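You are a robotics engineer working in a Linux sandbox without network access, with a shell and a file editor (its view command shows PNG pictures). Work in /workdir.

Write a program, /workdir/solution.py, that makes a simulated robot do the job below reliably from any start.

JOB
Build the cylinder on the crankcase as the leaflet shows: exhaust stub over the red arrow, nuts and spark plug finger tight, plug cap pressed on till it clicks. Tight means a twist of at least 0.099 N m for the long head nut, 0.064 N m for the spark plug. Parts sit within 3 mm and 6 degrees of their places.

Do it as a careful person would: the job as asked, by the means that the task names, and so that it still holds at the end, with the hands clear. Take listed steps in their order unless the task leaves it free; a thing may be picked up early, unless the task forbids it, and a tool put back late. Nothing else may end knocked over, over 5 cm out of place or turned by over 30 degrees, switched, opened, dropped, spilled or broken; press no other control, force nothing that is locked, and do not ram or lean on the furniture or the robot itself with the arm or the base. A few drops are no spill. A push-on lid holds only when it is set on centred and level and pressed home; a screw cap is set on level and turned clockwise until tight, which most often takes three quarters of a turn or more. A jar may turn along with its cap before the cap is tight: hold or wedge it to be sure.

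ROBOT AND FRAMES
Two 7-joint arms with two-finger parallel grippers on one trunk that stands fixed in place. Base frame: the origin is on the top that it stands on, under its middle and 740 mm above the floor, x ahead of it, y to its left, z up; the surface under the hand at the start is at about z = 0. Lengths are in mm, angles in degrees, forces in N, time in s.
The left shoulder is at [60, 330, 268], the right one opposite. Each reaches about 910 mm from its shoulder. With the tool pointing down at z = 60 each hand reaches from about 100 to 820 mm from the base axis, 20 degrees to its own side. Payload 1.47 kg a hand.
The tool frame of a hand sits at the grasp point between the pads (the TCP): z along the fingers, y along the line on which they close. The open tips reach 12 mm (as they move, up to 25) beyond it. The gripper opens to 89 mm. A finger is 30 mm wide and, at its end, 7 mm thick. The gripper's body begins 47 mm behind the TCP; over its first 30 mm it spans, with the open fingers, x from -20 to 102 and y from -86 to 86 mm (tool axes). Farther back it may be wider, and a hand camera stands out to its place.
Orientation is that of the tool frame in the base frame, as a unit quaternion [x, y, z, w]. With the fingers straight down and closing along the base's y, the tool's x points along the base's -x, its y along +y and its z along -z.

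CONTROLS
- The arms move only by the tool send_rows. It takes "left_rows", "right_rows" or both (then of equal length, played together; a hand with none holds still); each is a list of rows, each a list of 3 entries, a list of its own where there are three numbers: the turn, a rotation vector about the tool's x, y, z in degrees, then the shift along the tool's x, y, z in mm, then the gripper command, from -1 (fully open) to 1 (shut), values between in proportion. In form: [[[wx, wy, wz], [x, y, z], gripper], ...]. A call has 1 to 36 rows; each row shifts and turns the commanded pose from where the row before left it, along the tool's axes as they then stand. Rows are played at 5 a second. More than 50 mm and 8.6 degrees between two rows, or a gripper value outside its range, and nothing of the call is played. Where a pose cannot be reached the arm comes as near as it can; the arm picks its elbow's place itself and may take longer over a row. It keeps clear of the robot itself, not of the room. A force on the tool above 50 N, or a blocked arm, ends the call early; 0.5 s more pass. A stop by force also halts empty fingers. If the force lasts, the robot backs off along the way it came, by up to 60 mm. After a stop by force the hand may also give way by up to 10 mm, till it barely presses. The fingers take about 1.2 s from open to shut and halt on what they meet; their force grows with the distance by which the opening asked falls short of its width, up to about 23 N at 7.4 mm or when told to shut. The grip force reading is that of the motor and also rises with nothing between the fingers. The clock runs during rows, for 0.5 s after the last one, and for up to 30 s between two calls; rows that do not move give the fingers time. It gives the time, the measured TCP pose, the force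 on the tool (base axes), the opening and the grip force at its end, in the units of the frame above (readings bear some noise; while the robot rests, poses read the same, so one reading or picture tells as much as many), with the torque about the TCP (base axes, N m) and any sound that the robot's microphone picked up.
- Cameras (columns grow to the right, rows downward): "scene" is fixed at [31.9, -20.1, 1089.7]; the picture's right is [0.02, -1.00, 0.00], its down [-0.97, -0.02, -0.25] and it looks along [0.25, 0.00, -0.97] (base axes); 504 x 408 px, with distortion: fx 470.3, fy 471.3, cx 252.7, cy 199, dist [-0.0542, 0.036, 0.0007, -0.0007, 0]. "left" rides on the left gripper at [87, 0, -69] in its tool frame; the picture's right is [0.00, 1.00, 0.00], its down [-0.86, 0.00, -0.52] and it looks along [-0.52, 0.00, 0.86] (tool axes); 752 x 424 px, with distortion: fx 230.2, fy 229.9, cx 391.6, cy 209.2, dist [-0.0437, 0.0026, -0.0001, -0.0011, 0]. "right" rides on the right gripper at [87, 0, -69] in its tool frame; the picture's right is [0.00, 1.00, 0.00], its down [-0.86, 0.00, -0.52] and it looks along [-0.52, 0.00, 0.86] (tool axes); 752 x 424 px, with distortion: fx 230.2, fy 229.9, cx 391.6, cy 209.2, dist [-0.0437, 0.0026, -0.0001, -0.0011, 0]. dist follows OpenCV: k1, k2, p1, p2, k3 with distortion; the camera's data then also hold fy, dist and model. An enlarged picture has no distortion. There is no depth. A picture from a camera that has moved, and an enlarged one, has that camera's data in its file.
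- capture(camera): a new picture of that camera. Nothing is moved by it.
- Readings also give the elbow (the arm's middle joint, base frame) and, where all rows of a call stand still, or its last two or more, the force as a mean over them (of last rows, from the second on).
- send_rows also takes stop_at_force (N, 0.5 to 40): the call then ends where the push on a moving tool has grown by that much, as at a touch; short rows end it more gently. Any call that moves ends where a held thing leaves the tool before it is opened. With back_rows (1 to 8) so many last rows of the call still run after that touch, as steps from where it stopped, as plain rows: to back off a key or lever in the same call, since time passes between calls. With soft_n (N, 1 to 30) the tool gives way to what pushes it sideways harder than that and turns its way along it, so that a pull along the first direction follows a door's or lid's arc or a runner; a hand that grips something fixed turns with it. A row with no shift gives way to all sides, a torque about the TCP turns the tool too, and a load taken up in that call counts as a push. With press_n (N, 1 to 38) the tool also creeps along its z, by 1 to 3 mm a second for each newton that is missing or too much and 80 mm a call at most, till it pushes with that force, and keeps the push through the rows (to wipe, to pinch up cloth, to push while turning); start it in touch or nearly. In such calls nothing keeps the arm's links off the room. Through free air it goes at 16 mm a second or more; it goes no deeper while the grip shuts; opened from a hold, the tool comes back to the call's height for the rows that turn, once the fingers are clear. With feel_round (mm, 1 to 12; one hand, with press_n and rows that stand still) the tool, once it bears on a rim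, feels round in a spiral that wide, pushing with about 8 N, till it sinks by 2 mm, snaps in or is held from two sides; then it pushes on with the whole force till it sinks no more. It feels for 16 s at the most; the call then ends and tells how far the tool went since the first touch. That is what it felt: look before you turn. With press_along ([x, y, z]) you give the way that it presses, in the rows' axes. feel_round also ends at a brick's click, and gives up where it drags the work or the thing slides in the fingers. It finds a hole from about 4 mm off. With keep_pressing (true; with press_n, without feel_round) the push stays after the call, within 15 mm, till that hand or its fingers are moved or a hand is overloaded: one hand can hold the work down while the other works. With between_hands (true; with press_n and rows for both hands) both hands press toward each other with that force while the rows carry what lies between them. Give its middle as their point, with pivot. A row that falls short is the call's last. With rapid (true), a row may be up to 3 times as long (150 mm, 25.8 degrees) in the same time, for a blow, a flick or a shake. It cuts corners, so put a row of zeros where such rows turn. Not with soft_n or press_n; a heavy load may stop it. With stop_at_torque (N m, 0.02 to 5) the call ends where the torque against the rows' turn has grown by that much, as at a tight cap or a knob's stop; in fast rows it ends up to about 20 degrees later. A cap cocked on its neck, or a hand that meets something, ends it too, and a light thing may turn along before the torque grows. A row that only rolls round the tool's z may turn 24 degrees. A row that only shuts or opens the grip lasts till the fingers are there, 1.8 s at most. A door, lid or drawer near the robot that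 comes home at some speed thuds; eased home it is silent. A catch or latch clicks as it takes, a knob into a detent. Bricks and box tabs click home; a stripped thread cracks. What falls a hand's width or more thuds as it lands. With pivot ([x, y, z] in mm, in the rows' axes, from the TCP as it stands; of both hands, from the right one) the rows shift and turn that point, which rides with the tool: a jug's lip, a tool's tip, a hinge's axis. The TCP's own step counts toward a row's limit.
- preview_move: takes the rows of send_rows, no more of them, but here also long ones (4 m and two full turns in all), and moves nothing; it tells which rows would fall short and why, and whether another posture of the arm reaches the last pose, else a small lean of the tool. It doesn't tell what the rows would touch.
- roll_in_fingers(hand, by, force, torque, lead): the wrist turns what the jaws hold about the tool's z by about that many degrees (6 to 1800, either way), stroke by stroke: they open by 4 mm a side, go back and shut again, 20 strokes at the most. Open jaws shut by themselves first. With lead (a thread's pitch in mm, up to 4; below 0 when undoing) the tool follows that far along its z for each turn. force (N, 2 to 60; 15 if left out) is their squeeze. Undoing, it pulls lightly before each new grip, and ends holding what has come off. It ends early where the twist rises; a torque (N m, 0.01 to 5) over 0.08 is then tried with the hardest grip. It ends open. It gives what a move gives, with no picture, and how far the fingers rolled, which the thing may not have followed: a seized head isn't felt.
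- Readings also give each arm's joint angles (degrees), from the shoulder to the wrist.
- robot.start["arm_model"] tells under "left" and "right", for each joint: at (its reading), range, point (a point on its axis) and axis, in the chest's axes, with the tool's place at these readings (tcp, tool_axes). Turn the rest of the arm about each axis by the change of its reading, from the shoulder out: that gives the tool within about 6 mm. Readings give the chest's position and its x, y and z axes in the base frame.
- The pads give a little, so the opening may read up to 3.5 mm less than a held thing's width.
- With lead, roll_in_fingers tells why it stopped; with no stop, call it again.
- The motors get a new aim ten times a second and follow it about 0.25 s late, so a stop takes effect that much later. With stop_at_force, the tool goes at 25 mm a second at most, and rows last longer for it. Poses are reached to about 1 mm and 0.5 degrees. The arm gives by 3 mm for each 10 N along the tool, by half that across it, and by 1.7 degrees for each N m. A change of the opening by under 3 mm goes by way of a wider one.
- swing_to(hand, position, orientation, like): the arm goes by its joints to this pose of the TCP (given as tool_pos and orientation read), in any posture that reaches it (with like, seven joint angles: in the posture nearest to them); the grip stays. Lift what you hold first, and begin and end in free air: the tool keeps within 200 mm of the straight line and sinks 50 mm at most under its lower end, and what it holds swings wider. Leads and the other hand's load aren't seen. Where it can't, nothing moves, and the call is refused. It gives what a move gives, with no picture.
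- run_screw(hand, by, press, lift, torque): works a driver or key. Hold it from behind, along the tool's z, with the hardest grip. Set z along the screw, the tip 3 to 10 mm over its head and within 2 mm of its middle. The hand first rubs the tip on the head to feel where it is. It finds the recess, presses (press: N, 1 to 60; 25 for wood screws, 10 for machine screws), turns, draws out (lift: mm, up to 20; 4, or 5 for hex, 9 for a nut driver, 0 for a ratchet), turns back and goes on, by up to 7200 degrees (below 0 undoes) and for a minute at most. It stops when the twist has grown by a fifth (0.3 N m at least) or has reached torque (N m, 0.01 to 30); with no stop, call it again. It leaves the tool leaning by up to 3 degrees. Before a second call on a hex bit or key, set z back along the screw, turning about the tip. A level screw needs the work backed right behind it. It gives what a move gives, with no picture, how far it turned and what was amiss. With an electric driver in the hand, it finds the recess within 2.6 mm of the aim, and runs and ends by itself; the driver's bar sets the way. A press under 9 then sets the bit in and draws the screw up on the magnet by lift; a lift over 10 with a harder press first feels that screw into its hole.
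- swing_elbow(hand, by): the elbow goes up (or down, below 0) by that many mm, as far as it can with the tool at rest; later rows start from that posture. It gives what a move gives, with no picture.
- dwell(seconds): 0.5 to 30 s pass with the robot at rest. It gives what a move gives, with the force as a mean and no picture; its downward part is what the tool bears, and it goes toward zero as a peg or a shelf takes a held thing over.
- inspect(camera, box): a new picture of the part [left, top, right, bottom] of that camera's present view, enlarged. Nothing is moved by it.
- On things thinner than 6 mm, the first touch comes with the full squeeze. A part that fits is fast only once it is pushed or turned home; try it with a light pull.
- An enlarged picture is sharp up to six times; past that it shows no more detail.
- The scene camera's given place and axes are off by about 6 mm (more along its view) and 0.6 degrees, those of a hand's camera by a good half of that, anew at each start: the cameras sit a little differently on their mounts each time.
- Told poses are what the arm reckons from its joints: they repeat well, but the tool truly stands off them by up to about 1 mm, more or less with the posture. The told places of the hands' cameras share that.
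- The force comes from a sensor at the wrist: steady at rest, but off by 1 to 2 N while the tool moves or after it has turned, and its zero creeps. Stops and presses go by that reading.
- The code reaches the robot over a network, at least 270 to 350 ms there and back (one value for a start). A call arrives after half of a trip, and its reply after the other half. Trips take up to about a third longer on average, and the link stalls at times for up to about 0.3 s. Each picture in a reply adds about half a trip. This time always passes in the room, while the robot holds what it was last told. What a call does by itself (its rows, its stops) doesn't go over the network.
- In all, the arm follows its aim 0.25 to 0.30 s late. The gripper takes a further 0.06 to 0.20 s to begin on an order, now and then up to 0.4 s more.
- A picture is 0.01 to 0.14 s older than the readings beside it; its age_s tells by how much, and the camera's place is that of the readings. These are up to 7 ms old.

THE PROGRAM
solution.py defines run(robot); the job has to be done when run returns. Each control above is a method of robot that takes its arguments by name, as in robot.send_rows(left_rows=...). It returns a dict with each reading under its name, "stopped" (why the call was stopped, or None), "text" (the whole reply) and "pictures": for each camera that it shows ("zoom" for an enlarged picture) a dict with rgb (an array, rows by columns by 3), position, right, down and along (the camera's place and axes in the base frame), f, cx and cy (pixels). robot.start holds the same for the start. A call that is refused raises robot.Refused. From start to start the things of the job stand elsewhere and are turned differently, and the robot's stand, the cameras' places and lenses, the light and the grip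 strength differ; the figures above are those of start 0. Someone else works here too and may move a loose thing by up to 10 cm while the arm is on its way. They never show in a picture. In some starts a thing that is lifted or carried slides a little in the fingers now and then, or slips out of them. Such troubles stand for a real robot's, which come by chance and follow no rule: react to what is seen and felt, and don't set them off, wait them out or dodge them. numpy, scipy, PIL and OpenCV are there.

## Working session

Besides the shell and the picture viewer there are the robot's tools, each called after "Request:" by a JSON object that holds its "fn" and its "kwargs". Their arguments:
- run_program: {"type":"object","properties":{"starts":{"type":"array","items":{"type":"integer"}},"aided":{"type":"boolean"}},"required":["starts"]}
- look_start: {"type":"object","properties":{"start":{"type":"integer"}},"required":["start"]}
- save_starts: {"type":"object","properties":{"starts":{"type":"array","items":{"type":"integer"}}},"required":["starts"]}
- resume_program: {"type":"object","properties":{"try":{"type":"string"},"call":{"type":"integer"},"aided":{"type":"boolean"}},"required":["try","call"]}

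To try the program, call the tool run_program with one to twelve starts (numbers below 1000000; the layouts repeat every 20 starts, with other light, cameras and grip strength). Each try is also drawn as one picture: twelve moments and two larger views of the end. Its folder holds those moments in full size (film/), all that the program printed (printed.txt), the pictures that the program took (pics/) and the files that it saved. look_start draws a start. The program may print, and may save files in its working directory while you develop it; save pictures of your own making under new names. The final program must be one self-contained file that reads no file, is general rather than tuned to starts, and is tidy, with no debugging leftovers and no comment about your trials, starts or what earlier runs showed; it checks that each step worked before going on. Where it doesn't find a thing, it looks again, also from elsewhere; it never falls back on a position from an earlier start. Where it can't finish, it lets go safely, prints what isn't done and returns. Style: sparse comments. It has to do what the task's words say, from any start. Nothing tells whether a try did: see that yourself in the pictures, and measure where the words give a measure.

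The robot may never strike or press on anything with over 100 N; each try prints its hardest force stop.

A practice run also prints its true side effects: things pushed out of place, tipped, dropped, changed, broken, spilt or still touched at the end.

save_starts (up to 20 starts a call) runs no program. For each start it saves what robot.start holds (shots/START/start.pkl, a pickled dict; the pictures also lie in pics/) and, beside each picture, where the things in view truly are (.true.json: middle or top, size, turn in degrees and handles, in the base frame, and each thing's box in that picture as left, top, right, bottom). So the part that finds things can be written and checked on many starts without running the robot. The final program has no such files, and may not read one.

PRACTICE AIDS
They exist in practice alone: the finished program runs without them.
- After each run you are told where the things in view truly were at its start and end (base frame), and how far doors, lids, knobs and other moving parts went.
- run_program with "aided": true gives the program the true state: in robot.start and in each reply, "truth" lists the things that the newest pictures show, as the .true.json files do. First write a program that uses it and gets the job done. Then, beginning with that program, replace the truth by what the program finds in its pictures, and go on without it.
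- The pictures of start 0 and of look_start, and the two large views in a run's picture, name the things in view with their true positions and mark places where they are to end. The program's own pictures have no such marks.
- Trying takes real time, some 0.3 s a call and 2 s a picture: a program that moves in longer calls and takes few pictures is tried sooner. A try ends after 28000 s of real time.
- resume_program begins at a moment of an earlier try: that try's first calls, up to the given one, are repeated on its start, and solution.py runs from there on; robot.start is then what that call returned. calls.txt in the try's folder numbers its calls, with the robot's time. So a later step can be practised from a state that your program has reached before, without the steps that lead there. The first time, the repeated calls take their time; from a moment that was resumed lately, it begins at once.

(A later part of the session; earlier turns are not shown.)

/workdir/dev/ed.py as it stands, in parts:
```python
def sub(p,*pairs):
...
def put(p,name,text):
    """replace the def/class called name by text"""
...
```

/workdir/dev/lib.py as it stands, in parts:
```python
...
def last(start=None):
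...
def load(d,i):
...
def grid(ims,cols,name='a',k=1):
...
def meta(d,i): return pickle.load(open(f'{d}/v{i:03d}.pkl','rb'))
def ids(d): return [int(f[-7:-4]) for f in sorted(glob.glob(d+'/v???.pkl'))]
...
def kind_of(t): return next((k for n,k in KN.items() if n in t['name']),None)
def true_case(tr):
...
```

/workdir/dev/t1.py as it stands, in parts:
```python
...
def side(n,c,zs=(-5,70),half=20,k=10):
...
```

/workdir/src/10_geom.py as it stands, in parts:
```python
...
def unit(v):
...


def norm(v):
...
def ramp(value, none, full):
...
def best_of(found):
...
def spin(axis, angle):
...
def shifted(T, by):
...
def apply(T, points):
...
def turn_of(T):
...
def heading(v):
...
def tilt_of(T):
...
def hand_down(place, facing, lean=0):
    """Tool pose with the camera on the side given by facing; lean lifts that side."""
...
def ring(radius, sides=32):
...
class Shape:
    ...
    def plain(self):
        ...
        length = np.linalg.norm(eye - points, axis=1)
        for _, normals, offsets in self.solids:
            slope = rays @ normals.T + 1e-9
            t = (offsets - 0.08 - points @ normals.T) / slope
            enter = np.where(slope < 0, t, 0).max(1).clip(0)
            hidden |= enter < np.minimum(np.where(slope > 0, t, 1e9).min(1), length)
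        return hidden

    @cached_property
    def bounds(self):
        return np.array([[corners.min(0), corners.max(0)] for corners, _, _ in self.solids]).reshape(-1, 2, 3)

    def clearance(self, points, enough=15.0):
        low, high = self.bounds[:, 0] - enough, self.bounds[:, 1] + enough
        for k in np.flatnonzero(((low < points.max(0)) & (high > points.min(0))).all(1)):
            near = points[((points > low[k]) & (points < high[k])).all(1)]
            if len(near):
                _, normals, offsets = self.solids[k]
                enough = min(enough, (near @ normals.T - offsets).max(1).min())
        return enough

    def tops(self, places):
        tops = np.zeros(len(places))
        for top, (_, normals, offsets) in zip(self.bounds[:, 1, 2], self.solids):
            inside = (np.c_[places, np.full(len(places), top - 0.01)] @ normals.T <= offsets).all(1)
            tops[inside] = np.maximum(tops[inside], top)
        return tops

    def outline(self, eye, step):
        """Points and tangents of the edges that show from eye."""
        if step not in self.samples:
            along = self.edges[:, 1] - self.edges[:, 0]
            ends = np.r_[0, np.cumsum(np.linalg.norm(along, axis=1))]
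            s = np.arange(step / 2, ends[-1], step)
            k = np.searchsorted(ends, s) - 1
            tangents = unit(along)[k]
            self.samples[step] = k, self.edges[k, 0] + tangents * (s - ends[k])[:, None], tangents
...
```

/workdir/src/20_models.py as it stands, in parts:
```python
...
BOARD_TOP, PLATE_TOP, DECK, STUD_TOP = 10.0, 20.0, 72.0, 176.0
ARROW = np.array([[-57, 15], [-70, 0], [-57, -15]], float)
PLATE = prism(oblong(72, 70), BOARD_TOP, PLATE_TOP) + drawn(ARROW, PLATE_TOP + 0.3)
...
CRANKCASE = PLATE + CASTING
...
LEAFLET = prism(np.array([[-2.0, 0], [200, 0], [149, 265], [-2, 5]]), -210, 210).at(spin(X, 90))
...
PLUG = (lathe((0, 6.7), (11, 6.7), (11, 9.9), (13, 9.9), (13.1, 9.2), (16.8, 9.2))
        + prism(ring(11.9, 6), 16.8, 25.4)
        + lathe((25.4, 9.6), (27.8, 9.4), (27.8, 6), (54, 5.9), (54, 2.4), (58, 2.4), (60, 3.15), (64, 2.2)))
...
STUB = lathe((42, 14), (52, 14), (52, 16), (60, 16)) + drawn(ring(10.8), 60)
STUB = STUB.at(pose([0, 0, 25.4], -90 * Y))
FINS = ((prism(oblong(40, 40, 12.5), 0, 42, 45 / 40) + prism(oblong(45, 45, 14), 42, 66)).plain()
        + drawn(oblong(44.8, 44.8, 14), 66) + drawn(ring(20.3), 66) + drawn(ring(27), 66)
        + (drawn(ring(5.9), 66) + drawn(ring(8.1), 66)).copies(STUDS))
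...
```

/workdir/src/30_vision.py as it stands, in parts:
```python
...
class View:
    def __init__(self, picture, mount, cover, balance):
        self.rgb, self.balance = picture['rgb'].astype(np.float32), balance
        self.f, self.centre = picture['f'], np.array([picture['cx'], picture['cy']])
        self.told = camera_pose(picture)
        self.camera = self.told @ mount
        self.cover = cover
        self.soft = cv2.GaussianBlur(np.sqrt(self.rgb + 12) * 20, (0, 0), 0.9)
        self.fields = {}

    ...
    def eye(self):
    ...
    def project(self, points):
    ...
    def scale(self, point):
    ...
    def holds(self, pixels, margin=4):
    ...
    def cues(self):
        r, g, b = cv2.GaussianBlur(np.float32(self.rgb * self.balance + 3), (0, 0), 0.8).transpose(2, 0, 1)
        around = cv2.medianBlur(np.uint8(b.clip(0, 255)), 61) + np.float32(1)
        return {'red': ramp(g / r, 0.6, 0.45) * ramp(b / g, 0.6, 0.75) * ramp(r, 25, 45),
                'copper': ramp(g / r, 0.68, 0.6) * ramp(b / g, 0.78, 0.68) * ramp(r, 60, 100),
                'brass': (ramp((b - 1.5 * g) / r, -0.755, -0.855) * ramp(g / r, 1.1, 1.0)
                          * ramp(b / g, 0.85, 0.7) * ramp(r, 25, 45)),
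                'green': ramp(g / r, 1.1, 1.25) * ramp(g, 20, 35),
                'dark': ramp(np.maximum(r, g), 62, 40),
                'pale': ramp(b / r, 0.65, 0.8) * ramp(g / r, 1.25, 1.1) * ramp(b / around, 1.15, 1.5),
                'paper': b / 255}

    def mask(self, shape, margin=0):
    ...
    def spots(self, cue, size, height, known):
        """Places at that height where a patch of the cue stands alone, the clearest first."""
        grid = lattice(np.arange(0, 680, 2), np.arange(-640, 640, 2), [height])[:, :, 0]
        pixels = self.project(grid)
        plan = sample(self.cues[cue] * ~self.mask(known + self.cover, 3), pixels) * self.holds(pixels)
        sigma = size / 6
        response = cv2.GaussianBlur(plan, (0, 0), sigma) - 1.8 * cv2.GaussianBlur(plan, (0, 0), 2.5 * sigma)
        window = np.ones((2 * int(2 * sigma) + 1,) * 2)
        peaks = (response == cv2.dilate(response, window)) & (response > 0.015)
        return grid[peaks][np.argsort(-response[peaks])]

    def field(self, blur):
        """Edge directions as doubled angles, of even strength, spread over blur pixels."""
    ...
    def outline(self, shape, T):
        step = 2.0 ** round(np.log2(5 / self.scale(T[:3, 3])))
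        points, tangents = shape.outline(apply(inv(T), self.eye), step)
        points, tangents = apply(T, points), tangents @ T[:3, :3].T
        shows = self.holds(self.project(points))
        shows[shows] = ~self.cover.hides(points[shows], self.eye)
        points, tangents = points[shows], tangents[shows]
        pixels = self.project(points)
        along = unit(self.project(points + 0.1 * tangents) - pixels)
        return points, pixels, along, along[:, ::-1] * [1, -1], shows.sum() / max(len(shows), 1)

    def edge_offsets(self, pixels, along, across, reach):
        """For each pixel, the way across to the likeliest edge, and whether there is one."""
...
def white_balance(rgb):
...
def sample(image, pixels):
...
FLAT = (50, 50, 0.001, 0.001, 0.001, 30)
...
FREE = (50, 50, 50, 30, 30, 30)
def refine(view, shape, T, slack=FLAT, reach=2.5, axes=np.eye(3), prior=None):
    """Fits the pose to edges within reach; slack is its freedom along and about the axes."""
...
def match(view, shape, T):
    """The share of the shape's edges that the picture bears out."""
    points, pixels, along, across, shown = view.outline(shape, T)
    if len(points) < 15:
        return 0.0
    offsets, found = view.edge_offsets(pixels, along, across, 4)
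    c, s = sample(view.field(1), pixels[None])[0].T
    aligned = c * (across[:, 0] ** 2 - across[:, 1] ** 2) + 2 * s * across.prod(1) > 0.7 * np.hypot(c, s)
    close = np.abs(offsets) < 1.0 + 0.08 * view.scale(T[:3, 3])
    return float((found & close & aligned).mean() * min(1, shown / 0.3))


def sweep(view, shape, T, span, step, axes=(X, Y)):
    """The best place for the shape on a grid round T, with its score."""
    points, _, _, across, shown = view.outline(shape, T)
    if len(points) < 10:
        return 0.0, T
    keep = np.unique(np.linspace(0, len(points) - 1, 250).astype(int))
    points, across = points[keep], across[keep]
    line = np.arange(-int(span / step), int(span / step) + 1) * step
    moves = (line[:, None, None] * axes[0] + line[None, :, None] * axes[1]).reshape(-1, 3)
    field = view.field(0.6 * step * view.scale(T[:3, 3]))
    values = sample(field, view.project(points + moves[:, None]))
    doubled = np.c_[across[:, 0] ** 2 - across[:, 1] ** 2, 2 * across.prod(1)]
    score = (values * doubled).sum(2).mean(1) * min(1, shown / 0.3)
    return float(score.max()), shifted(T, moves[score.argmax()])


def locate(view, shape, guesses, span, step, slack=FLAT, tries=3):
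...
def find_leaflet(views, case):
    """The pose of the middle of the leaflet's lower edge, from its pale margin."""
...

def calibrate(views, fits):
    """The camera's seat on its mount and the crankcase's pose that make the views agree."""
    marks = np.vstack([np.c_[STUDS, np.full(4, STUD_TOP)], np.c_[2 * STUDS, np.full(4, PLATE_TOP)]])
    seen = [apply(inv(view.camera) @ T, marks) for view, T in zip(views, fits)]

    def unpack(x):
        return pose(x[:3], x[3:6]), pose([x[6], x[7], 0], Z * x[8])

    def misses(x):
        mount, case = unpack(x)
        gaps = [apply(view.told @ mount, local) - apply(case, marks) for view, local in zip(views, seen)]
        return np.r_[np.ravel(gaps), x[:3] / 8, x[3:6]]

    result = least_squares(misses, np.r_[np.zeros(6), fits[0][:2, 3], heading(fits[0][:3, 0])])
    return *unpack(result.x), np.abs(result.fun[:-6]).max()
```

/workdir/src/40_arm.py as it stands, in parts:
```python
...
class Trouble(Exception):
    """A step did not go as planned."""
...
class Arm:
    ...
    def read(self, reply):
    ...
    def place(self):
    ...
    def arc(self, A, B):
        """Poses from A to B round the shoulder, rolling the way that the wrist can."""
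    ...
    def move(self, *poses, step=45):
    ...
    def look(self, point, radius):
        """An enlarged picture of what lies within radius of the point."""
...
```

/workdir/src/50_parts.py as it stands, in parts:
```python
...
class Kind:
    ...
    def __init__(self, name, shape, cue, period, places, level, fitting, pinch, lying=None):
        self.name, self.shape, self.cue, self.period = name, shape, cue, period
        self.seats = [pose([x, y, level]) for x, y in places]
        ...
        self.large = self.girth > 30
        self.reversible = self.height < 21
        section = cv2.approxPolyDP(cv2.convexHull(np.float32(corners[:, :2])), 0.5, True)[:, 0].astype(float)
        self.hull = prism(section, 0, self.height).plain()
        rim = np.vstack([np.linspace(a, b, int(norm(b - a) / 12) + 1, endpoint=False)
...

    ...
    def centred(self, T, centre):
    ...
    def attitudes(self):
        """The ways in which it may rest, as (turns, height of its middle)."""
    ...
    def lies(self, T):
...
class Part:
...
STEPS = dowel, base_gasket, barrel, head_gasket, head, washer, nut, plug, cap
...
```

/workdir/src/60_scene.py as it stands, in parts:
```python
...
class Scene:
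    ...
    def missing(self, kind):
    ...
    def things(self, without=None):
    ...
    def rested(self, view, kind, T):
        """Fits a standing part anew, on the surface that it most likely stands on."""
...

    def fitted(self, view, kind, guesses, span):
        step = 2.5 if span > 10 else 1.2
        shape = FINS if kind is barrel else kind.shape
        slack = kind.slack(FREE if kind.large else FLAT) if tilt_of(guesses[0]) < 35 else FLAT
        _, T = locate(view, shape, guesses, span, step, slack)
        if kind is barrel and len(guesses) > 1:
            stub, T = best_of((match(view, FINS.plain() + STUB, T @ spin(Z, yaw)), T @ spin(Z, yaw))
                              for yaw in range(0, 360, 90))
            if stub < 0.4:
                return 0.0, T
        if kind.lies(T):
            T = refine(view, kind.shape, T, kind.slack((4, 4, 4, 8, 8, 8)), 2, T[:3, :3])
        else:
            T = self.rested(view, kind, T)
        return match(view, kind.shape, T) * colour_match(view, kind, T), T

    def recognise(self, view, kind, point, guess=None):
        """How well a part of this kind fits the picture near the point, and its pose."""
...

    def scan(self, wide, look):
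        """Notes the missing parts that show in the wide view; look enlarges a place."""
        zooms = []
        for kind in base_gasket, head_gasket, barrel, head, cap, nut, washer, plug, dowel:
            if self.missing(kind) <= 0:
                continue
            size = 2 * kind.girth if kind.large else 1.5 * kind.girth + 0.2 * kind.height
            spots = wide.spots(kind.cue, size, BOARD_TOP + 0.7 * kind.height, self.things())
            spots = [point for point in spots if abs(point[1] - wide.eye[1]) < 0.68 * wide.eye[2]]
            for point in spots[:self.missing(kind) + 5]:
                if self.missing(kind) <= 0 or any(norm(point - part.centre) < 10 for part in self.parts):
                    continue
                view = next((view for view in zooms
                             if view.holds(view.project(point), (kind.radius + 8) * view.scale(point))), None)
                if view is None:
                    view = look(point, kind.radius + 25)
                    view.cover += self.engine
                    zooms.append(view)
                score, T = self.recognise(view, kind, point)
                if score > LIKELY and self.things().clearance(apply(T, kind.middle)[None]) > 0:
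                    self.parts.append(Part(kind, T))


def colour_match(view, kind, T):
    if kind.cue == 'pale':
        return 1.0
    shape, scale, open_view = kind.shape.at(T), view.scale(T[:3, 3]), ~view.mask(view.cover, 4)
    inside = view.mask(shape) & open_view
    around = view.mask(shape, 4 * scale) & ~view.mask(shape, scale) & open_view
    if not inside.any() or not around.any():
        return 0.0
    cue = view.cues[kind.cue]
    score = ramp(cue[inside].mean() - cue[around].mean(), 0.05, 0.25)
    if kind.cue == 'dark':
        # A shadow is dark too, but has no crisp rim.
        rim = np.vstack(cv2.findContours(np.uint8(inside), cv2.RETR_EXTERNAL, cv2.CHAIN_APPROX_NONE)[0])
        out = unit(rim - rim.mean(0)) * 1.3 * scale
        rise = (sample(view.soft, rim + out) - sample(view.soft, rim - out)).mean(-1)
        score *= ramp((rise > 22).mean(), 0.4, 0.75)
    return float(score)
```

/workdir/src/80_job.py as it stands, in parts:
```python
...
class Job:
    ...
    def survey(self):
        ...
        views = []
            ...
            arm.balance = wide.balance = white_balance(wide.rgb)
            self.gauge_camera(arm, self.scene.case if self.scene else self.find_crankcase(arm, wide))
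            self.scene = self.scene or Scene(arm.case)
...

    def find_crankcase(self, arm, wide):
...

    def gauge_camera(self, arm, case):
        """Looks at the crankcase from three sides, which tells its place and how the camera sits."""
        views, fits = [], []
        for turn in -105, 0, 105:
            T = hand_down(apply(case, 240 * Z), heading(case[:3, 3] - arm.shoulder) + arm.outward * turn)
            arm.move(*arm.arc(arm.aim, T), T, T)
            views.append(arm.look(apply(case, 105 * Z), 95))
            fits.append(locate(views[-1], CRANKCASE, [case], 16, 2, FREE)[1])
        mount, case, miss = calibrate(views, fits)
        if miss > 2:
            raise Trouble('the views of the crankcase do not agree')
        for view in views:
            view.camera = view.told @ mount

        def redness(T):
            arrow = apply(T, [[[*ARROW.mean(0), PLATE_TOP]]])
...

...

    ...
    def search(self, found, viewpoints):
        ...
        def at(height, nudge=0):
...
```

```bash
cd /workdir && python3 - <<'E'
exec(open('dev/ed.py').read())
sub('30',"'green': ramp(g / r, 1.1, 1.25)","'green': ramp(g / r, 1.0, 1.12)",
'''def calibrate(views, fits):
    """The camera's seat on its mount and the crankcase's pose that make the views agree."""
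''','''def reconcile(views, fits):
    """The camera's seat on its mount and the crankcase's pose that make the fits agree."""
''')
open('src/30_vision.py','a').write('''

def calibrate(views, case):
    def redness(T):
        arrow = apply(T, [[[*ARROW.mean(0), PLATE_TOP]]])
        return sum(sample(view.cues['red'], view.project(arrow)).item() for view in views)

    for span, step, depths in (16, 2, range(-8, 9, 4)), (4, 1, (-3, 0, 3)), (2, 0.5, (-1.5, 0, 1.5)):
        guesses = [shifted(case, Z * depth) for depth in depths]
        mount, case, miss = reconcile(views, [locate(view, CRANKCASE, guesses, span, step, FREE)[1] for view in views])
        for view in views:
            view.camera = view.told @ mount
        case = max((case @ spin(Z, yaw) for yaw in range(0, 360, 90)), key=redness)
    return mount, case, miss
''')
put('80','gauge_camera','''
    def gauge_camera(self, arm, case):
        """Looks at the crankcase from three sides, which tells its place and how the camera sits."""
        for turns in (-105, 0, 105), (130, 25, -80), (-130, -25, 80):
            views = []
            for turn in turns:
                T = hand_down(apply(case, 240 * Z), heading(case[:3, 3] - arm.shoulder) + arm.outward * turn)
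                arm.move(*arm.arc(arm.aim, T), T, T)
                views.append(arm.look(apply(case, 105 * Z), 95))
            mount, case, miss = calibrate(views, case)
            if miss < 1.2:
                arm.mount, arm.case = mount, case
                return
        raise Trouble('the views of the crankcase do not agree')
''')
E
cat > dev/t7.py <<'E'
exec(open('/workdir/dev/lib.py').read())
MO={}
for d in sorted(glob.glob('runs/01[23]*'))[int(sys.argv[1])::2]:
  C=true_case(meta(d,1)['truth']); I=[i for i in ids(d) if 'gauge_camera' in meta(d,i)['by']]
  class A: pass
  w=load(d,1); w.balance=white_balance(w.rgb); F=Job.find_crankcase(None,None,w)
  for k in range(0,len(I),3):
    vs=[load(d,i) for i in I[k:k+3]]; t=time.time(); m,c,miss=calibrate(vs,F); MO[d,vs[0].side]=m,c
    print(d[-2:],vs[0].side[0],round(heading(F[:3,0])),f'{miss:.2f}',m[:3,3],turn_of(m),(c-C)[:2,3],round(heading(c[:3,0]),2),np.array([match(v,CRANKCASE,c) for v in vs]),round(time.time()-t,1)); F=c
pickle.dump(MO,open(f'dev/mo{sys.argv[1]}.pkl','wb'))
E
python3 dev/t7.py 0 > /tmp/a & python3 dev/t7.py 1; wait; cat /tmp/a
```

```text
20 l 0 0.31 [ 0.18 -1.2   5.12] [0.12 0.16 0.1 ] [-0.16  0.43] -0.44 [0.8  0.73 0.76] 1.8
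20 r 0 0.44 [-1.76 -1.88  6.23] [-0.29  0.06  0.06] [-0.2  0.4] 0.13 [0.8  0.77 0.81] 1.8
23 l 0 0.28 [ 0.96 -1.89 -2.4 ] [0.   0.06 0.02] [-0.69  0.67] 0.15 [0.79 0.76 0.81] 1.9
23 r 0 0.23 [ 0.81  0.82 -2.01] [-0.26  0.21  0.1 ] [ 1.13 -0.45] -0.32 [0.74 0.72 0.73] 1.9
28 l 0 0.25 [-1.43 -3.39 -0.29] [-0.14  0.13  0.11] [0.69 0.83] 0.32 [0.78 0.78 0.77] 1.9
28 r 0 0.36 [0.83 1.11 0.3 ] [-0.2  -0.13 -0.11] [-0.49 -1.02] -0.06 [0.77 0.72 0.77] 1.9
34 l 0 0.32 [ 2.38 -3.7   0.07] [0.09 0.25 0.11] [-0.07  1.02] -0.06 [0.78 0.74 0.7 ] 1.8
34 r 0 0.19 [-0.74  0.49  5.75] [-0.05  0.16  0.13] [-0.52 -0.13] -0.02 [0.8  0.77 0.79] 2.2
37 l 0 0.36 [0.7  1.16 0.53] [-0.38  0.23  0.12] [-0.25  0.65] 0.01 [0.78 0.72 0.71] 1.8
37 r 0 0.29 [-0.37  1.3   2.89] [-0.24  0.14  0.1 ] [ 0.61 -0.49] -0.11 [0.82 0.76 0.82] 2.1
36 l 0 0.45 [3.84 1.19 4.9 ] [-0.26  0.46  0.2 ] [0.07 1.69] -0.34 [0.66 0.67 0.65] 1.8
36 r 0 0.42 [-0.86 -2.26 -1.95] [ 0.13 -0.3  -0.17] [ 0.31 -0.87] 0.38 [0.81 0.79 0.79] 1.9
21 l 0 0.35 [ 0.79 -2.02  1.79] [-0.23 -0.01 -0.  ] [-0.01  1.96] 0.11 [0.81 0.78 0.77] 1.9
21 r 0 0.18 [-1.12 -1.79  2.24] [0.16 0.36 0.24] [-0.13 -0.73] -0.07 [0.79 0.75 0.79] 2.2
27 l 0 0.33 [-0.38  2.18  0.99] [-0.12  0.15  0.09] [-0.13  1.2 ] 0.19 [0.79 0.79 0.75] 1.9
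27 r 0 0.21 [-1.88  0.64  4.3 ] [-0.39 -0.03  0.04] [ 0.75 -0.73] -0.09 [0.73 0.71 0.76] 1.8
29 l 0 0.24 [-2.87  0.12  8.33] [0.22 0.06 0.1 ] [-0.06 -0.69] -0.18 [0.77 0.76 0.75] 1.9
33 l -90 0.32 [ 0.48 -4.08  6.75] [-0.33  0.08  0.04] [0.03 0.77] -0.06 [0.78 0.77 0.72] 1.8
35 l -89 0.42 [-1.56 -2.94  9.58] [ 0.01 -0.27 -0.08] [0.52 0.03] 0.42 [0.78 0.79 0.76] 1.9
39 l 0 0.37 [-6.01 -3.46  1.34] [ 0.04 -0.24  0.02] [ 0.16 -0.24] -0.07 [0.79 0.78 0.77] 1.9
39 r 0 0.48 [ 0.33 -1.74  7.51] [-0.22 -0.   -0.01] [ 0.11 -1.25] 0.1 [0.71 0.73 0.73] 1.8
```

```bash
cd /workdir && for s in 20 21 23 27 28 34 37 39; do echo "== $s"; grep -E " rec |scan|leaflet" runs/013_start$s/out.txt | python3 -c "
import sys,re,numpy as np
for l in sys.stdin:
    m=re.search(r'\] ([\d.]+) \[.*TRUE d\[(.*?)\]',l)
    if m and float(m[1])>.7 and np.linalg.norm([float(x) for x in m[2].split()])<4 and 'az' not in l and 'barrel' not in l: continue
    if re.search(r'\] 0\.[01]\d? ',l): continue
    print(re.sub(r' +',' ',l[l.index(']')+1:].rstrip())[:130])
"; done
```

```text
== 20
 leaflet [470.2 -56.5 0. ] y-1 t0.0
 rec nut v9 [410. -16. 24.] 0.7 [410.9 -15.9 10. ] y28 t0.0 TRUE d[ 2.1 -1.1 0. ] y-148 t0 0.2s
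 rec washer v8 [306. 116. 11.1] 0.44 [312.6 118.7 10. ] y0 t0.0 TRUE d[-102.6 -258.7 7.2] y0 t0 0.1s
 rec washer v7 [306. 188. 11.1] 0.46 [313.1 187.3 10. ] y0 t0.0 TRUE d[-103.1 -327.3 7.2] y0 t0 0.1s
 rec washer v7 [384. 194. 11.1] 0.49 [388.5 188.4 34.4] y-0 t8.0 TRUE d[-178.5 -328.3 -17.1] y0 t0 0.0s
 rec spark plug v13 [384. 182. 54.8] 0.22 [393.1 188.9 10. ] y30 t0.0 TRUE d[-255.1 -314.9 -10. ] y-150 t0 1.4s
 rec spark plug v14 [290. 522. 54.8] 0.2 [239.3 544.2 5.5] y73 t70.9 az-16 TRUE d[-130.3 -661.7 16. ] y-150 t0 1.1s
 rec dowel v8 [158. 48. 19.8] 0.58 [148. 42.2 -0. ] y-0 t0.0 TRUE d[215. -25.2 10. ] y8 t0 0.1s
 scan v5 missing [('barrel', 1), ('washer', 4), ('nut', 3), ('spark plug', 1), ('plug cap', 1)] 12.4s
 leaflet [474.1 -58.6 0. ] y-0 t0.0
 rec nut v21 [ 460. -350. 24.] 0.89 [ 449. -355.4 6. ] y88 t89.6 az-2 TRUE d[-2. -0.1 0.9] y177 t90 0.2s
 rec nut v22 [ 154. -268. 24.] 0.9 [ 134.5 -269.2 5.6] y81 t89.7 az-9 TRUE d[-2.4 -0.2 1.4] y172 t90 0.2s
 rec washer v24 [ 110. -120. 11.1] 0.44 [ 104.4 -119.6 10.4] y0 t13.2 TRUE d[105.6 -20.6 6.8] y0 t0 0.1s
 rec spark plug v24 [ 146. -128. 54.8] 0.64 [ 140.1 -126.7 0. ] y31 t0.0 TRUE d[-2.1 0.7 -0. ] y-150 t0 1.0s
 scan v19 missing [('barrel', 1)] 2.3s
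== 21
 leaflet [520.4 11.8 0. ] y-2 t0.0
 rec barrel v8 [436. 52. 56.2] 0.85 [432.1 57.5 10. ] y-179 t0.0 TRUE d[ 0.9 -2.6 0. ] y-180 t0 0.3s
 scan v5 missing [('dowel', 2), ('washer', 4), ('nut', 4), ('spark plug', 1), ('plug cap', 1)] 5.5s
 leaflet [520.3 7.8 0. ] y-2 t0.0
 rec nut v20 [ 436. -244. 24.] 0.66 [ 436.5 -243.7 10. ] y36 t0.0 TRUE d[0.5 0.7 0. ] y-146 t0 0.3s
 rec nut v21 [ 302. -166. 24.] 0.68 [ 302. -166. 10.] y9 t0.0 TRUE d[-0. 1. 0.] y9 t0 0.3s
 scan v18 missing [] 2.8s
== 23
 leaflet [528.3 4.7 0. ] y-2 t0.0
 rec barrel v10 [414. 264. 56.2] 0.9 [415.9 260.8 10. ] y0 t0.0 TRUE d[ 1.1 -0.8 -0. ] y0 t0 0.5s
 rec nut v12 [470. 68. 24.] 0.69 [469.4 68.6 10. ] y21 t0.0 TRUE d[ 0.6 -1.6 0. ] y-41 t0 0.7s
 rec washer v14 [182. -98. 11.1] 0.46 [ 175.8 -106.2 5.4] y1 t18.1 az128 TRUE d[84.3 11. 11.9] y0 t0 0.1s
 rec washer v14 [192. -74. 11.1] 0.38 [192.3 -85.6 0. ] y0 t0.0 TRUE d[67.7 -9.4 17.2] y0 t0 0.1s
 rec spark plug v14 [212. -66. 54.8] 0.67 [213.6 -65.1 10. ] y46 t0.0 TRUE d[-0.6 -0.9 -0. ] y-15 t0 1.0s
 scan v7 missing [('dowel', 1), ('washer', 2), ('nut', 2), ('plug cap', 1)] 6.7s
 leaflet [530.3 3.7 0. ] y-2 t0.0
 rec nut v21 [ 406. -316. 24.] 0.79 [ 399.7 -310.2 5.4] y13 t89.9 az-77 TRUE d[0. 0.9 1.5] y166 t90 0.3s
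 rec nut v22 [ 338. -270. 24.] 0.67 [ 338.9 -269. 10. ] y40 t0.0 TRUE d[-0.9 0. 0. ] y-19 t0 0.2s
 scan v19 missing [] 1.2s
== 27
 leaflet [501.9 119.2 0. ] y-0 t0.0
 rec barrel v9 [416. 210. 56.2] 0.95 [416.2 210.5 10. ] y0 t0.0 TRUE d[ 0.8 -0.5 0. ] y0 t0 0.4s
 rec spark plug v11 [174. -80. 54.8] 0.52 [ 181.6 -109.3 13.8] y-90 t98.8 az180 TRUE d[0. 0.3 0.1] y89 t99 0.9s
 scan v5 missing [('dowel', 2), ('washer', 4), ('nut', 3), ('plug cap', 1)] 5.9s
 leaflet [501.9 116.2 0. ] y0 t0.0
 rec nut v21 [ 354. -242. 24.] 0.68 [ 354.2 -241.3 10. ] y61 t0.0 TRUE d[-1.2 0.3 0. ] y-180 t0 0.3s
 rec nut v22 [ 270. -370. 24.] 0.73 [ 264.1 -363.9 5.9] y-4 t91.2 az-94 TRUE d[-1.3 -0.1 1.3] y85 t90 0.3s
 scan v18 missing [] 1.5s
== 28
 leaflet [472.3 0.9 0. ] y2 t0.0
 rec barrel v9 [366. 160. 56.2] 0.94 [367.6 160.9 10. ] y0 t0.0 TRUE d[-0.6 -0.9 -0. ] y0 t0 0.4s
 rec washer v9 [386. 6. 11.1] 0.33 [377.8 4. 10. ] y0 t0.0 TRUE d[-167.8 -144. 7.2] y0 t0 0.0s
 rec washer v9 [370. 12. 11.1] 0.38 [374.4 5.7 10. ] y-0 t0.0 TRUE d[-164.4 -145.7 7.2] y0 t0 0.0s
 rec washer v9 [370. -4. 11.1] 0.49 [365.7 -18.3 -9.6] y0 t16.9 az169 TRUE d[-155.5 -121.8 26.8] y0 t0 0.0s
 rec spark plug v13 [384. 22. 54.8] 0.7 [382.3 17.3 10. ] y20 t0.0 TRUE d[-1.3 -1.3 0. ] y140 t0 1.0s
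 scan v5 missing [('dowel', 1), ('washer', 4), ('nut', 2), ('plug cap', 1)] 6.8s
 leaflet [472.5 -3.1 0. ] y2 t0.0
 rec nut v23 [ 276. -410. 24.] 0.64 [ 271.3 -415.4 -0. ] y66 t0.0 TRUE d[1.7 0.4 0. ] y68 t0 0.2s
 rec nut v22 [ 326. -182. 24.] 0.36 [ 328.5 -182.8 10. ] y54 t0.0 TRUE d[1.5 0.8 0. ] y-178 t0 0.2s
 scan v21 missing [('nut', 1)] 1.7s
== 34
 leaflet [525.9 -22. 0. ] y1 t0.0
 rec barrel v9 [448. -8. 56.2] 0.87 [448.1 -0.9 10. ] y-84 t0.0 TRUE d[-0.3 -2. -0. ] y-84 t0 0.4s
 rec spark plug v12 [336. 520. 54.8] 0.22 [279. 544.4 5.9] y76 t73.7 az-14 TRUE d[-108.8 -802.9 17.1] y-1 t0 1.0s
 scan v5 missing [('dowel', 2), ('washer', 4), ('nut', 4), ('spark plug', 1)] 7.0s
 leaflet [523.9 -22. 0. ] y1 t0.0
 rec nut v21 [ 230. -224. 24.] 0.7 [ 226.1 -225.3 10. ] y9 t0.0 TRUE d[-0.1 0.3 -0. ] y73 t0 0.2s
 rec spark plug v24 [ 212. -264. 54.8] 0.62 [ 200.1 -266.3 0. ] y-2 t0.0 TRUE d[-0.1 0.3 -0. ] y-1 t0 1.0s
 rec dowel v25 [ 420. -238. 19.8] 0.69 [ 416.5 -238.3 10. ] y-0 t0.0 TRUE d[ 0.5 0.3 -0. ] y35 t0 0.2s
 scan v19 missing [('dowel', 1)] 3.1s
== 37
 leaflet [531.7 9.7 0. ] y0 t0.0
 rec barrel v8 [414. 210. 56.2] 0.94 [416.4 210.6 10. ] y0 t0.0 TRUE d[ 0.6 -0.6 0. ] y0 t0 0.5s
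 rec nut v8 [450. 104. 24.] 0.61 [450.2 104. 10. ] y22 t0.0 TRUE d[ 0.8 -1. -0. ] y-158 t0 0.3s
 rec nut v10 [182. -54. 24.] 0.7 [176.8 -62. 0. ] y33 t0.0 TRUE d[ 0.2 -1. -0. ] y-32 t0 0.3s
 scan v5 missing [('dowel', 2), ('washer', 4), ('nut', 2), ('spark plug', 1)] 7.2s
 leaflet [533.7 6.7 0. ] y0 t0.0
 rec washer v23 [ 520. -166. 11.1] 0.31 [ 514.9 -170.5 25.7] y-0 t4.7 TRUE d[-255. 25.4 -8.5] y0 t0 0.1s
 rec washer v23 [ 500. -166. 11.1] 0.36 [ 501.8 -161.6 -0. ] y0 t0.0 TRUE d[-241.8 16.6 17.2] y0 t0 0.0s
 rec spark plug v23 [ 506. -170. 54.8] 0.24 [ 508.6 -148.4 13.1] y2 t95.5 az-89 TRUE d[ 3.7 13.2 5.9] y-121 t71 0.9s
 scan v20 missing [('spark plug', 1)] 2.0s
== 39
 leaflet [522.2 -34.2 0. ] y0 t0.0
 rec barrel v9 [418. 106. 56.2] 0.94 [417.1 110.3 10. ] y0 t0.0 TRUE d[-0.1 -0.3 -0. ] y0 t0 0.4s
 rec nut v9 [490. 30. 24.] 0.58 [491.1 24.3 -0. ] y18 t0.0 TRUE d[-0.1 -0.3 0. ] y135 t0 0.2s
 scan v5 missing [('dowel', 1), ('washer', 4), ('nut', 3), ('spark plug', 1), ('plug cap', 1)] 6.9s
```

```bash
cd /workdir && cat >> dev/lib.py <<'E'
def crop(v,items,c,r,size=300):
    p=v.project(np.asarray(c,float)); h=r*v.scale(np.asarray(c,float)); k=size/(2*h); M=np.array([[k,0,size/2-k*p[0]],[0,k,size/2-k*p[1]]])
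    im=cv2.warpAffine(v.rgb.astype('u1')[:,:,::-1],M,(size,size),flags=cv2.INTER_CUBIC)
    for shape,T in items:
        pts,px,al,ac,_=v.outline(shape,T)
        if len(px)==0: continue
        off,fo=v.edge_offsets(px,al,ac,4)
        for q,o,f in zip(px*k+M[:,2],off,fo):
            cv2.circle(im,tuple(int(x) for x in q*16),18,(0,255,0) if f and abs(o)<1.3 else (255,0,255),-1,cv2.LINE_AA,4)
    return im
E
cat > dev/t7.py <<'E'
exec(open('/workdir/dev/lib.py').read())
ims=[];raw=[]
for s,i,k,p in ((28,22,nut,[326,-182,24]),(37,8,nut,[450,104,24]),(21,20,nut,[436,-244,24]),(37,23,plug,[506,-170,54.8]),(34,24,plug,[212,-264,54.8])):
    v=load(last(s),i); sc=Scene(v.case); q,T=sc.recognise(v,k,np.array(p,float)); c=apply(T,k.middle)
    ims.append(crop(v,[(k.shape,T)],c,k.radius+6)); raw.append(crop(v,[],c,k.radius+6))
grid(raw+ims,5)
E
python3 dev/t7.py; grep -h "rec dowel\|rec barrel" runs/013_start34/out.txt runs/013_start20/out.txt | cut -c1-120
```

```text
[16 33s]  rec barrel v8 [360.  154.   56.2] 0.0 None  0.4s
[17 33s]  rec barrel v9 [448.   -8.   56.2] 0.87 [448.1  -0.9  10. ] y-84 t0.0 TRUE d[-0.3 -2.  -0. ] y-84 t0 0.4s
[21 33s]  rec dowel v13 [400.  472.   19.8] 0.0 None  0.2s
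[22 33s]  rec dowel v14 [500.  510.   19.8] 0.0 None  0.2s
[22 33s]  rec dowel v9 [498.   22.   19.8] 0.0 None  0.1s
[22 33s]  rec dowel v9 [496.   32.   19.8] 0.0 None  0.1s
[22 33s]  rec dowel v13 [428.  472.   19.8] 0.0 None  0.2s
[22 33s]  rec dowel v9 [500.    0.   19.8] 0.0 None  0.1s
[22 33s]  rec dowel v12 [370.  472.   19.8] 0.0 None  0.2s
[42 76s]  rec dowel v25 [ 420.  -238.    19.8] 0.69 [ 416.5 -238.3   10. ] y-0 t0.0 TRUE d[ 0.5  0.3 -0. ] y35 t0 0.2s
[42 76s]  rec dowel v20 [482.  -54.   19.8] 0.0 None  0.1s
[43 76s]  rec dowel v26 [372.   12.   19.8] 0.0 None  0.2s
[43 76s]  rec dowel v26 [372.   34.   19.8] 0.0 None  0.1s
[43 76s]  rec dowel v26 [372.  -46.   19.8] 0.0 None  0.1s
[43 76s]  rec dowel v26 [372.  -28.   19.8] 0.0 None  0.1s
[43 76s]  rec dowel v26 [372.  -74.   19.8] 0.0 None  0.1s
[16 33s]  rec barrel v8 [264.  176.   56.2] 0.0 None  0.4s
[22 33s]  rec dowel v9 [362.   20.   19.8] 0.89 [361.1  18.1  10. ] y0 t0.0 TRUE d[ 1.9 -1.1 -0. ] y8 t0 0.1s
[22 33s]  rec dowel v8 [158.   48.   19.8] 0.58 [148.   42.2  -0. ] y-0 t0.0 TRUE d[215.  -25.2  10. ] y8 t0 0.1s
```

View /workdir/view/a.png

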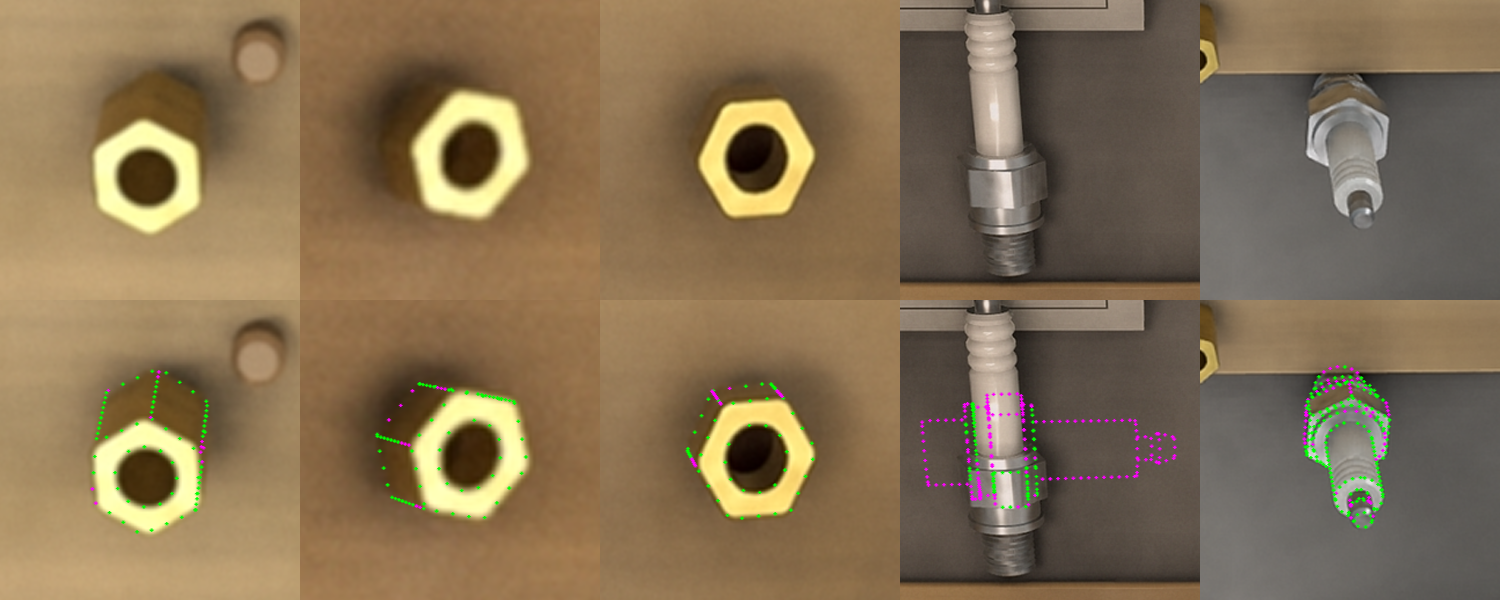

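```bash
cd /workdir && python3 - <<'E'
exec(open('dev/ed.py').read())
sub('30','''        shows = self.holds(self.project(points))
        shows[shows]''','''        seen_length = np.linalg.norm(np.cross(tangents, unit(points - self.eye)), axis=1).cumsum()
        even = np.diff(np.floor(seen_length), prepend=0) > 0
        points, tangents = points[even], tangents[even]
        shows = self.holds(self.project(points))
        shows[shows]''',
'''        return {'red':''','''        glare = ramp(self.rgb[..., 1], 225, 245) * ramp(self.rgb[..., 1] - self.rgb[..., 2], 30, 50)
        return {'red':''',
'''                          * ramp(b / g, 0.85, 0.7) * ramp(r, 25, 45)),''','''                          * ramp(b / g, 0.85, 0.7) * ramp(r, 25, 45)).clip(glare),''')
E
cat > dev/t7.py <<'E'
exec(open('/workdir/dev/lib.py').read())
v=load(last(37),23); sc=Scene(v.case); k=plug
turns,h=list(k.attitudes())[2]
G=[k.centred(t,[512,-167,h]) for t in turns]
S=sorted((sweep(v,k.shape,T,18,2.5) for T in G),key=lambda s:-s[0])
for s,T in S[:6]:
    U=refine(v,k.shape,T,FLAT,3.7); print(round(s,2),round(heading(T[:3,2])),apply(T,k.middle),match(v,k.shape,U),apply(U,k.middle))
T=k.centred(turns[9],[513,-167,16]); print(heading(T[:3,2]),sweep(v,k.shape,T,5,2.5)[0]); T=refine(v,k.shape,T,FLAT,3.7); print(match(v,k.shape,T))
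ims=[cv2.resize(v.rgb.astype('u1')[:,:,::-1],(532,300))[:,116:416],crop(v,[(PLUG,T)],[513,-167,16],40)]
d=last(34); w=load(d,19); ims.append(crop(w,[],[461,-200,17],25))
for i in ids(d)[19:]:
    v=load(d,i)
    if v.holds(v.project(np.array([461,-200,17.])),40): ims.append(crop(v,[],[461,-200,17],15)); print(sc.recognise(v,dowel,np.array([461,-200,17.]))[0]); break
ims.append(crop(load(last(20),8),[],[359,160,43],75))
grid(ims,5)
E
python3 dev/t7.py
```

```text
0.12 90 [ 519.5  -154.5    14.88] 0.18181818181818182 [ 517.68 -153.19   14.88]
0.12 -80 [ 519.5  -182.     14.88] 0.15789473684210525 [ 519.8  -182.29   14.88]
0.11 100 [ 517.   -154.5    14.88] 0.1595744680851064 [ 518.9  -153.19   14.88]
0.11 -70 [ 522.   -182.     14.88] 0.08465608465608465 [ 522.03 -181.35   14.88]
0.11 80 [ 522.   -154.5    14.88] 0.15508021390374332 [ 523.13 -154.41   14.88]
0.11 -90 [ 519.5  -182.     14.88] 0.14583333333333334 [ 520.26 -182.52   14.88]
-1.2722218725854067e-14 0.11816725295741297
0.44385026737967914
0.6756756756756757
```

View /workdir/view/a.png

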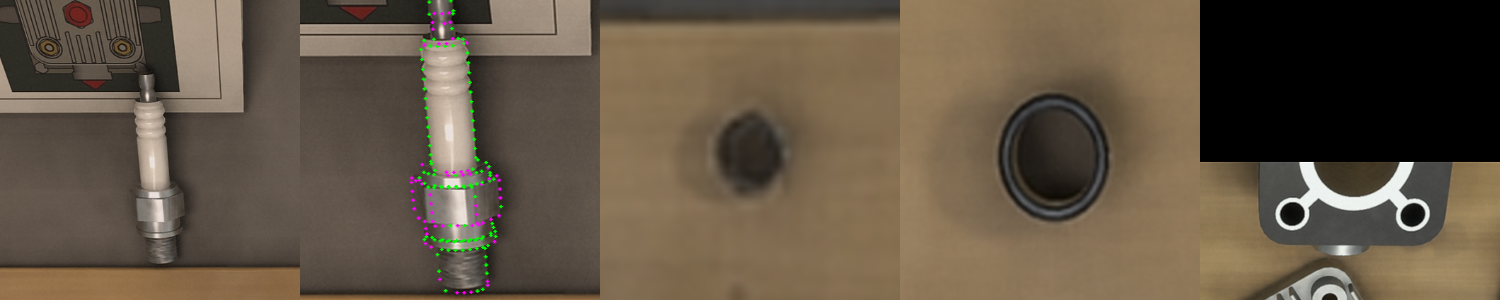

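```bash
cd /workdir && python3 - <<'E'
exec(open('dev/ed.py').read())
put('30','field','''
    @cached_property
    def directions(self):
        """Edge directions as doubled angles, of even strength."""
        gy, gx = np.gradient(self.soft, axis=(0, 1))
        xx, yy, xy = (gx * gx).sum(2), (gy * gy).sum(2), (gx * gy).sum(2)
        return cv2.GaussianBlur(np.dstack([xx - yy, 2 * xy]) / (xx + yy + 30)[..., None], (0, 0), 1)

    def support(self, pixels, across, spread):
        """How clear an edge of the right direction lies within spread of each pixel."""
        spread = max(1, round(spread))
        if spread not in self.layers:
            disc = cv2.getStructuringElement(cv2.MORPH_ELLIPSE, (2 * spread - 1,) * 2)
            layers = [np.float32(ramp(self.directions @ way, 0.25, 0.85)) for way in ring(1, 8)]
            self.layers[spread] = np.stack([cv2.GaussianBlur(cv2.dilate(layer, disc), (0, 0), 0.3 + spread / 3)
                                            for layer in layers])
        layer = np.round(np.arctan2(across[:, 1], across[:, 0]) * 8 / np.pi).astype(int) % 8
        inside = self.holds(pixels, 1)
        column, row = np.moveaxis(np.int32(pixels + 0.5), -1, 0) * inside
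        return self.layers[spread][layer, row, column] * inside
''')
sub('30','self.fields = {}','self.layers = {}','view.field(1)','view.directions',
'''    field = view.field(0.6 * step * view.scale(T[:3, 3]))
    values = sample(field, view.project(points + moves[:, None]))
    doubled = np.c_[across[:, 0] ** 2 - across[:, 1] ** 2, 2 * across.prod(1)]
    score = (values * doubled).sum(2).mean(1) * min(1, shown / 0.3)
''','''    support = view.support(view.project(points + moves[:, None]), across, 0.6 * step * view.scale(T[:3, 3]))
    score = support.mean(1) * min(1, shown / 0.3)
''',
'''        around = cv2.medianBlur(np.uint8(b.clip(0, 255)), 61) + np.float32(1)
''','''        usual_r, usual_b = (cv2.medianBlur(np.uint8(c.clip(1, 255)), 61) for c in (r, b))
''',"ramp(np.maximum(r, g), 62, 40)","ramp(np.maximum(r, g) / usual_r, 0.65, 0.4)","b / around","b / usual_b",
"- 1.8 * cv2","- (1.8 if size < 50 else 1.1) * cv2")
put('60','scan','''
    def scan(self, wide, look):
        """Notes the missing parts that show in the wide view; look enlarges a place."""
        zooms, tried = [], []
        for kind in 2 * (base_gasket, head_gasket, head, barrel) + 2 * (cap, nut, plug, washer, dowel):
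            if self.missing(kind) <= 0:
                continue
            size = 2 * kind.girth if kind.large else 1.5 * kind.girth + 0.2 * kind.height
            spots = wide.spots(kind.cue, size, BOARD_TOP + 0.7 * kind.height, self.things() + PLATE.at(self.case))
            spots = [point for point in spots if abs(point[1] - wide.eye[1]) < 0.68 * wide.eye[2]
                     and not any(other is kind and norm(point - place) < 8 for other, place in tried)]
            for point in spots[:self.missing(kind) + 3]:
                if self.missing(kind) <= 0 or any(norm(point - part.centre) < 10 for part in self.parts):
                    continue
                view = next((view for view in zooms
                             if view.holds(view.project(point), (kind.radius + 8) * view.scale(point))), None)
                if view is None:
                    view = look(point, kind.radius + 25)
                    view.cover += self.engine
                    zooms.append(view)
                tried.append((kind, point))
                score, T = self.recognise(view, kind, point)
                if score > kind.likely and self.things().clearance(apply(T, kind.middle)[None]) > 0:
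                    self.parts.append(Part(kind, T))
''')
put('60','fitted','''
    def fitted(self, view, kind, guesses, span):
        step = 2.5 if kind.large and span > 10 else 1.5
        shape = FINS if kind is barrel else kind.shape
        slack = kind.slack(FREE if kind.large else FLAT) if tilt_of(guesses[0]) < 35 else FLAT
        _, T = locate(view, shape, guesses, span, step, slack)
        if kind is barrel:
            T = max((T @ spin(Z, yaw) for yaw in range(0, 360, 90)), key=lambda U: stub_shows(view, U))
        if kind.lies(T):
            fits = [refine(view, kind.shape, T @ spin(Z, roll), kind.slack((4, 4, 4, 8, 8, 8)), 2, T[:3, :3])
                    for roll in range(0, kind.period or 1, 20)]
        else:
            fits = [self.rested(view, kind, T)]
        return best_of((match(view, kind.shape, T) * colour_match(view, kind, T), T) for T in fits)
''')
put('60','colour_match','''
def colour_match(view, kind, T):
    shape, scale, open_view = kind.shape.at(T), view.scale(T[:3, 3]), ~view.mask(view.cover, 4)
    inside = view.mask(shape) & open_view
    around = view.mask(shape, 4 * scale) & ~view.mask(shape, scale) & open_view
    if not inside.any() or not around.any():
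        return 0.0
    if kind.cue == 'dark':
        # A shadow is dark too, but has no crisp rim.
        rim = np.vstack(cv2.findContours(np.uint8(inside), cv2.RETR_EXTERNAL, cv2.CHAIN_APPROX_NONE)[0])
        out = unit(rim - rim.mean(0)) * 1.5 * scale
        rise = (sample(view.soft, rim + out) - sample(view.soft, rim - out)).mean(-1)
        return ramp((rise > 22).mean(), 0.4, 0.75)
    cue = view.cues[kind.cue]
    return 1.0 if kind.cue == 'pale' else ramp(cue[inside].mean() - cue[around].mean(), 0.05, 0.25)


def stub_shows(view, T):
    """Above zero where the barrel's bright stub shows as T has it, below zero where it is lacking."""
    points, pixels, _, across, _ = view.outline(FINS.plain() + STUB, T)
    if not len(points):
        return 0.0
    blue = sample(view.soft[..., 2], pixels + np.linspace(-2, 2, 9)[:, None, None] * across * view.scale(points[0]))
    borne_out = view.support(pixels, across, view.scale(points[0])) * ramp(np.ptp(blue, axis=0), 15, 40)
    return (borne_out - 0.35).sum() / (len(points) + 15)
''')
sub('50','''        self.reversible = self.height < 21
''','''        self.reversible = self.height < 21
        self.likely = 0.65 if self.height < 2 else 0.45
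''')
E
cat > dev/scan.py <<'E'
# offline scan of saved surveys: scan.py start...
exec(open('/workdir/dev/lib.py').read())
MO=pickle.load(open('dev/mo0.pkl','rb'))|pickle.load(open('dev/mo1.pkl','rb')); R=[]
_r=Scene.recognise
def rec(s,v,k,p,g=None):
    o=_r(s,v,k,p,g); R.append((k,v,*o)); return o
Scene.recognise=rec
for s in sys.argv[1:]:
    d=last(int(s)); M={i:meta(d,i) for i in ids(d)}; TR={(t['name'],tuple(t['centre'])):t for m in M.values() for t in m['truth']}.values(); sc=None; R.clear(); t0=time.time(); ws=[]
    def ld(i):
        v=load(d,i)
        if (d[9:],v.side) in MO: v.camera=v.told@MO[d[9:],v.side][0]
        return v
    for i,m in M.items():
        if not m['wide'] or m['case'] is None or m['by'][-1]!='survey': continue
        w=ld(i); ws.append(w); sc=sc or Scene(m['case']); sc.leaflet=LEAFLET.at(find_leaflet(ws,sc.case)).plain()
        Zs=[ld(j) for j,n in M.items() if n['side']==m['side'] and not n['wide'] and norm((n['told']-m['told'])[:3,3])<5]
        def look(p,r):
            for mg in (r-15,r-25,0):
                for z in Zs:
                    if z.holds(z.project(p),mg*z.scale(p)): return z
            return ld(i)
        sc.scan(w,look)
    out=[]; fa={}
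    for k,v,q,T in R:
        if T is None: continue
        c=apply(T,k.middle+(-8*X if k is barrel else 0)); e=min([norm(t['centre']-c) for t in TR if kind_of(t) is k]+[999])
        if any(p.pose is T for p in sc.parts): out.append(f'{k.name.split()[-1][:3]}{q*100:.0f}'+('L' if k.lies(T) else '')+(f'!e{e:.0f}' if e>4.5 else '')+(str([round(float(stub_shows(v,T@spin(Z,y))),2) for y in range(0,360,90)]) if k is barrel else ''))
        elif q>.3: out.append(f'({k.name.split()[-1][:3]}{q*100:.0f} e{e:.0f} v{v.id})')
    print(s,f'{time.time()-t0:.0f}s',' '.join(out),'MISSING',[k.name for k in STEPS if sc.missing(k)],flush=True)
    pickle.dump((sc.case,sc.leaflet.solids,[(p.kind.name,p.pose) for p in sc.parts]),open(f'dev/scene{int(s)%20}.pkl','wb'))
E
python3 dev/scan.py 20 21 23 27 > /tmp/a & python3 dev/scan.py 28 34 36 37; wait; cat /tmp/a
```

```text
28 6s gas100 gas99 hea89 bar94[-0.03, -0.25, -0.28, -0.28] nut75 nut92 plu72 cap88 nut74 nut81 was100 was94 was100 was100 dow83 dow84 MISSING []
34 9s gas100 gas99 hea85 bar88[0.18, -0.17, 0.0, -0.23] cap82 (dow39 e94 v9) nut89 nut88 nut90 nut77 plu66 was100 was100 was100 was100 dow84!e22 dow70 MISSING []
36 10s gas100 gas99 bar77!e13[0.0, -0.07, -0.28, -0.28] hea79 cap65L plu66 (was37 e245 v8) nut80 nut80 nut85 nut79 was100 was100 was100 was100 dow84 dow88 MISSING []
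37 8s gas100 gas100 hea86 bar94[0.12, -0.28, -0.25, -0.28] cap82 nut73 nut67 nut82 nut80 plu49L was100 was100 was100 was100 dow86 dow79 MISSING []
20 9s gas100 gas99 hea84 bar87[0.1, -0.24, -0.21, -0.29] nut75 dow84 dow57 cap88 nut94L nut90L nut84 plu65 was100 was100 was100 was100 MISSING []
21 8s gas100 gas99 hea91 bar88[0.07, -0.23, -0.19, -0.08] cap83 nut86 nut75 nut84 nut78 plu73 was100 was100 was100 was100 dow86 dow86 MISSING []
23 7s gas100 gas100 hea92 bar90[0.02, -0.29, -0.24, -0.25] nut76 nut80 plu67 was89 was88 dow79 cap87 nut90L nut71 was100 was100 dow79 MISSING []
27 7s gas100 gas99 hea91 bar95[0.18, -0.28, -0.25, -0.28] nut89 plu51L cap81 nut90 nut83 nut77L was100 was100 was100 was100 dow85 dow72 MISSING []
```

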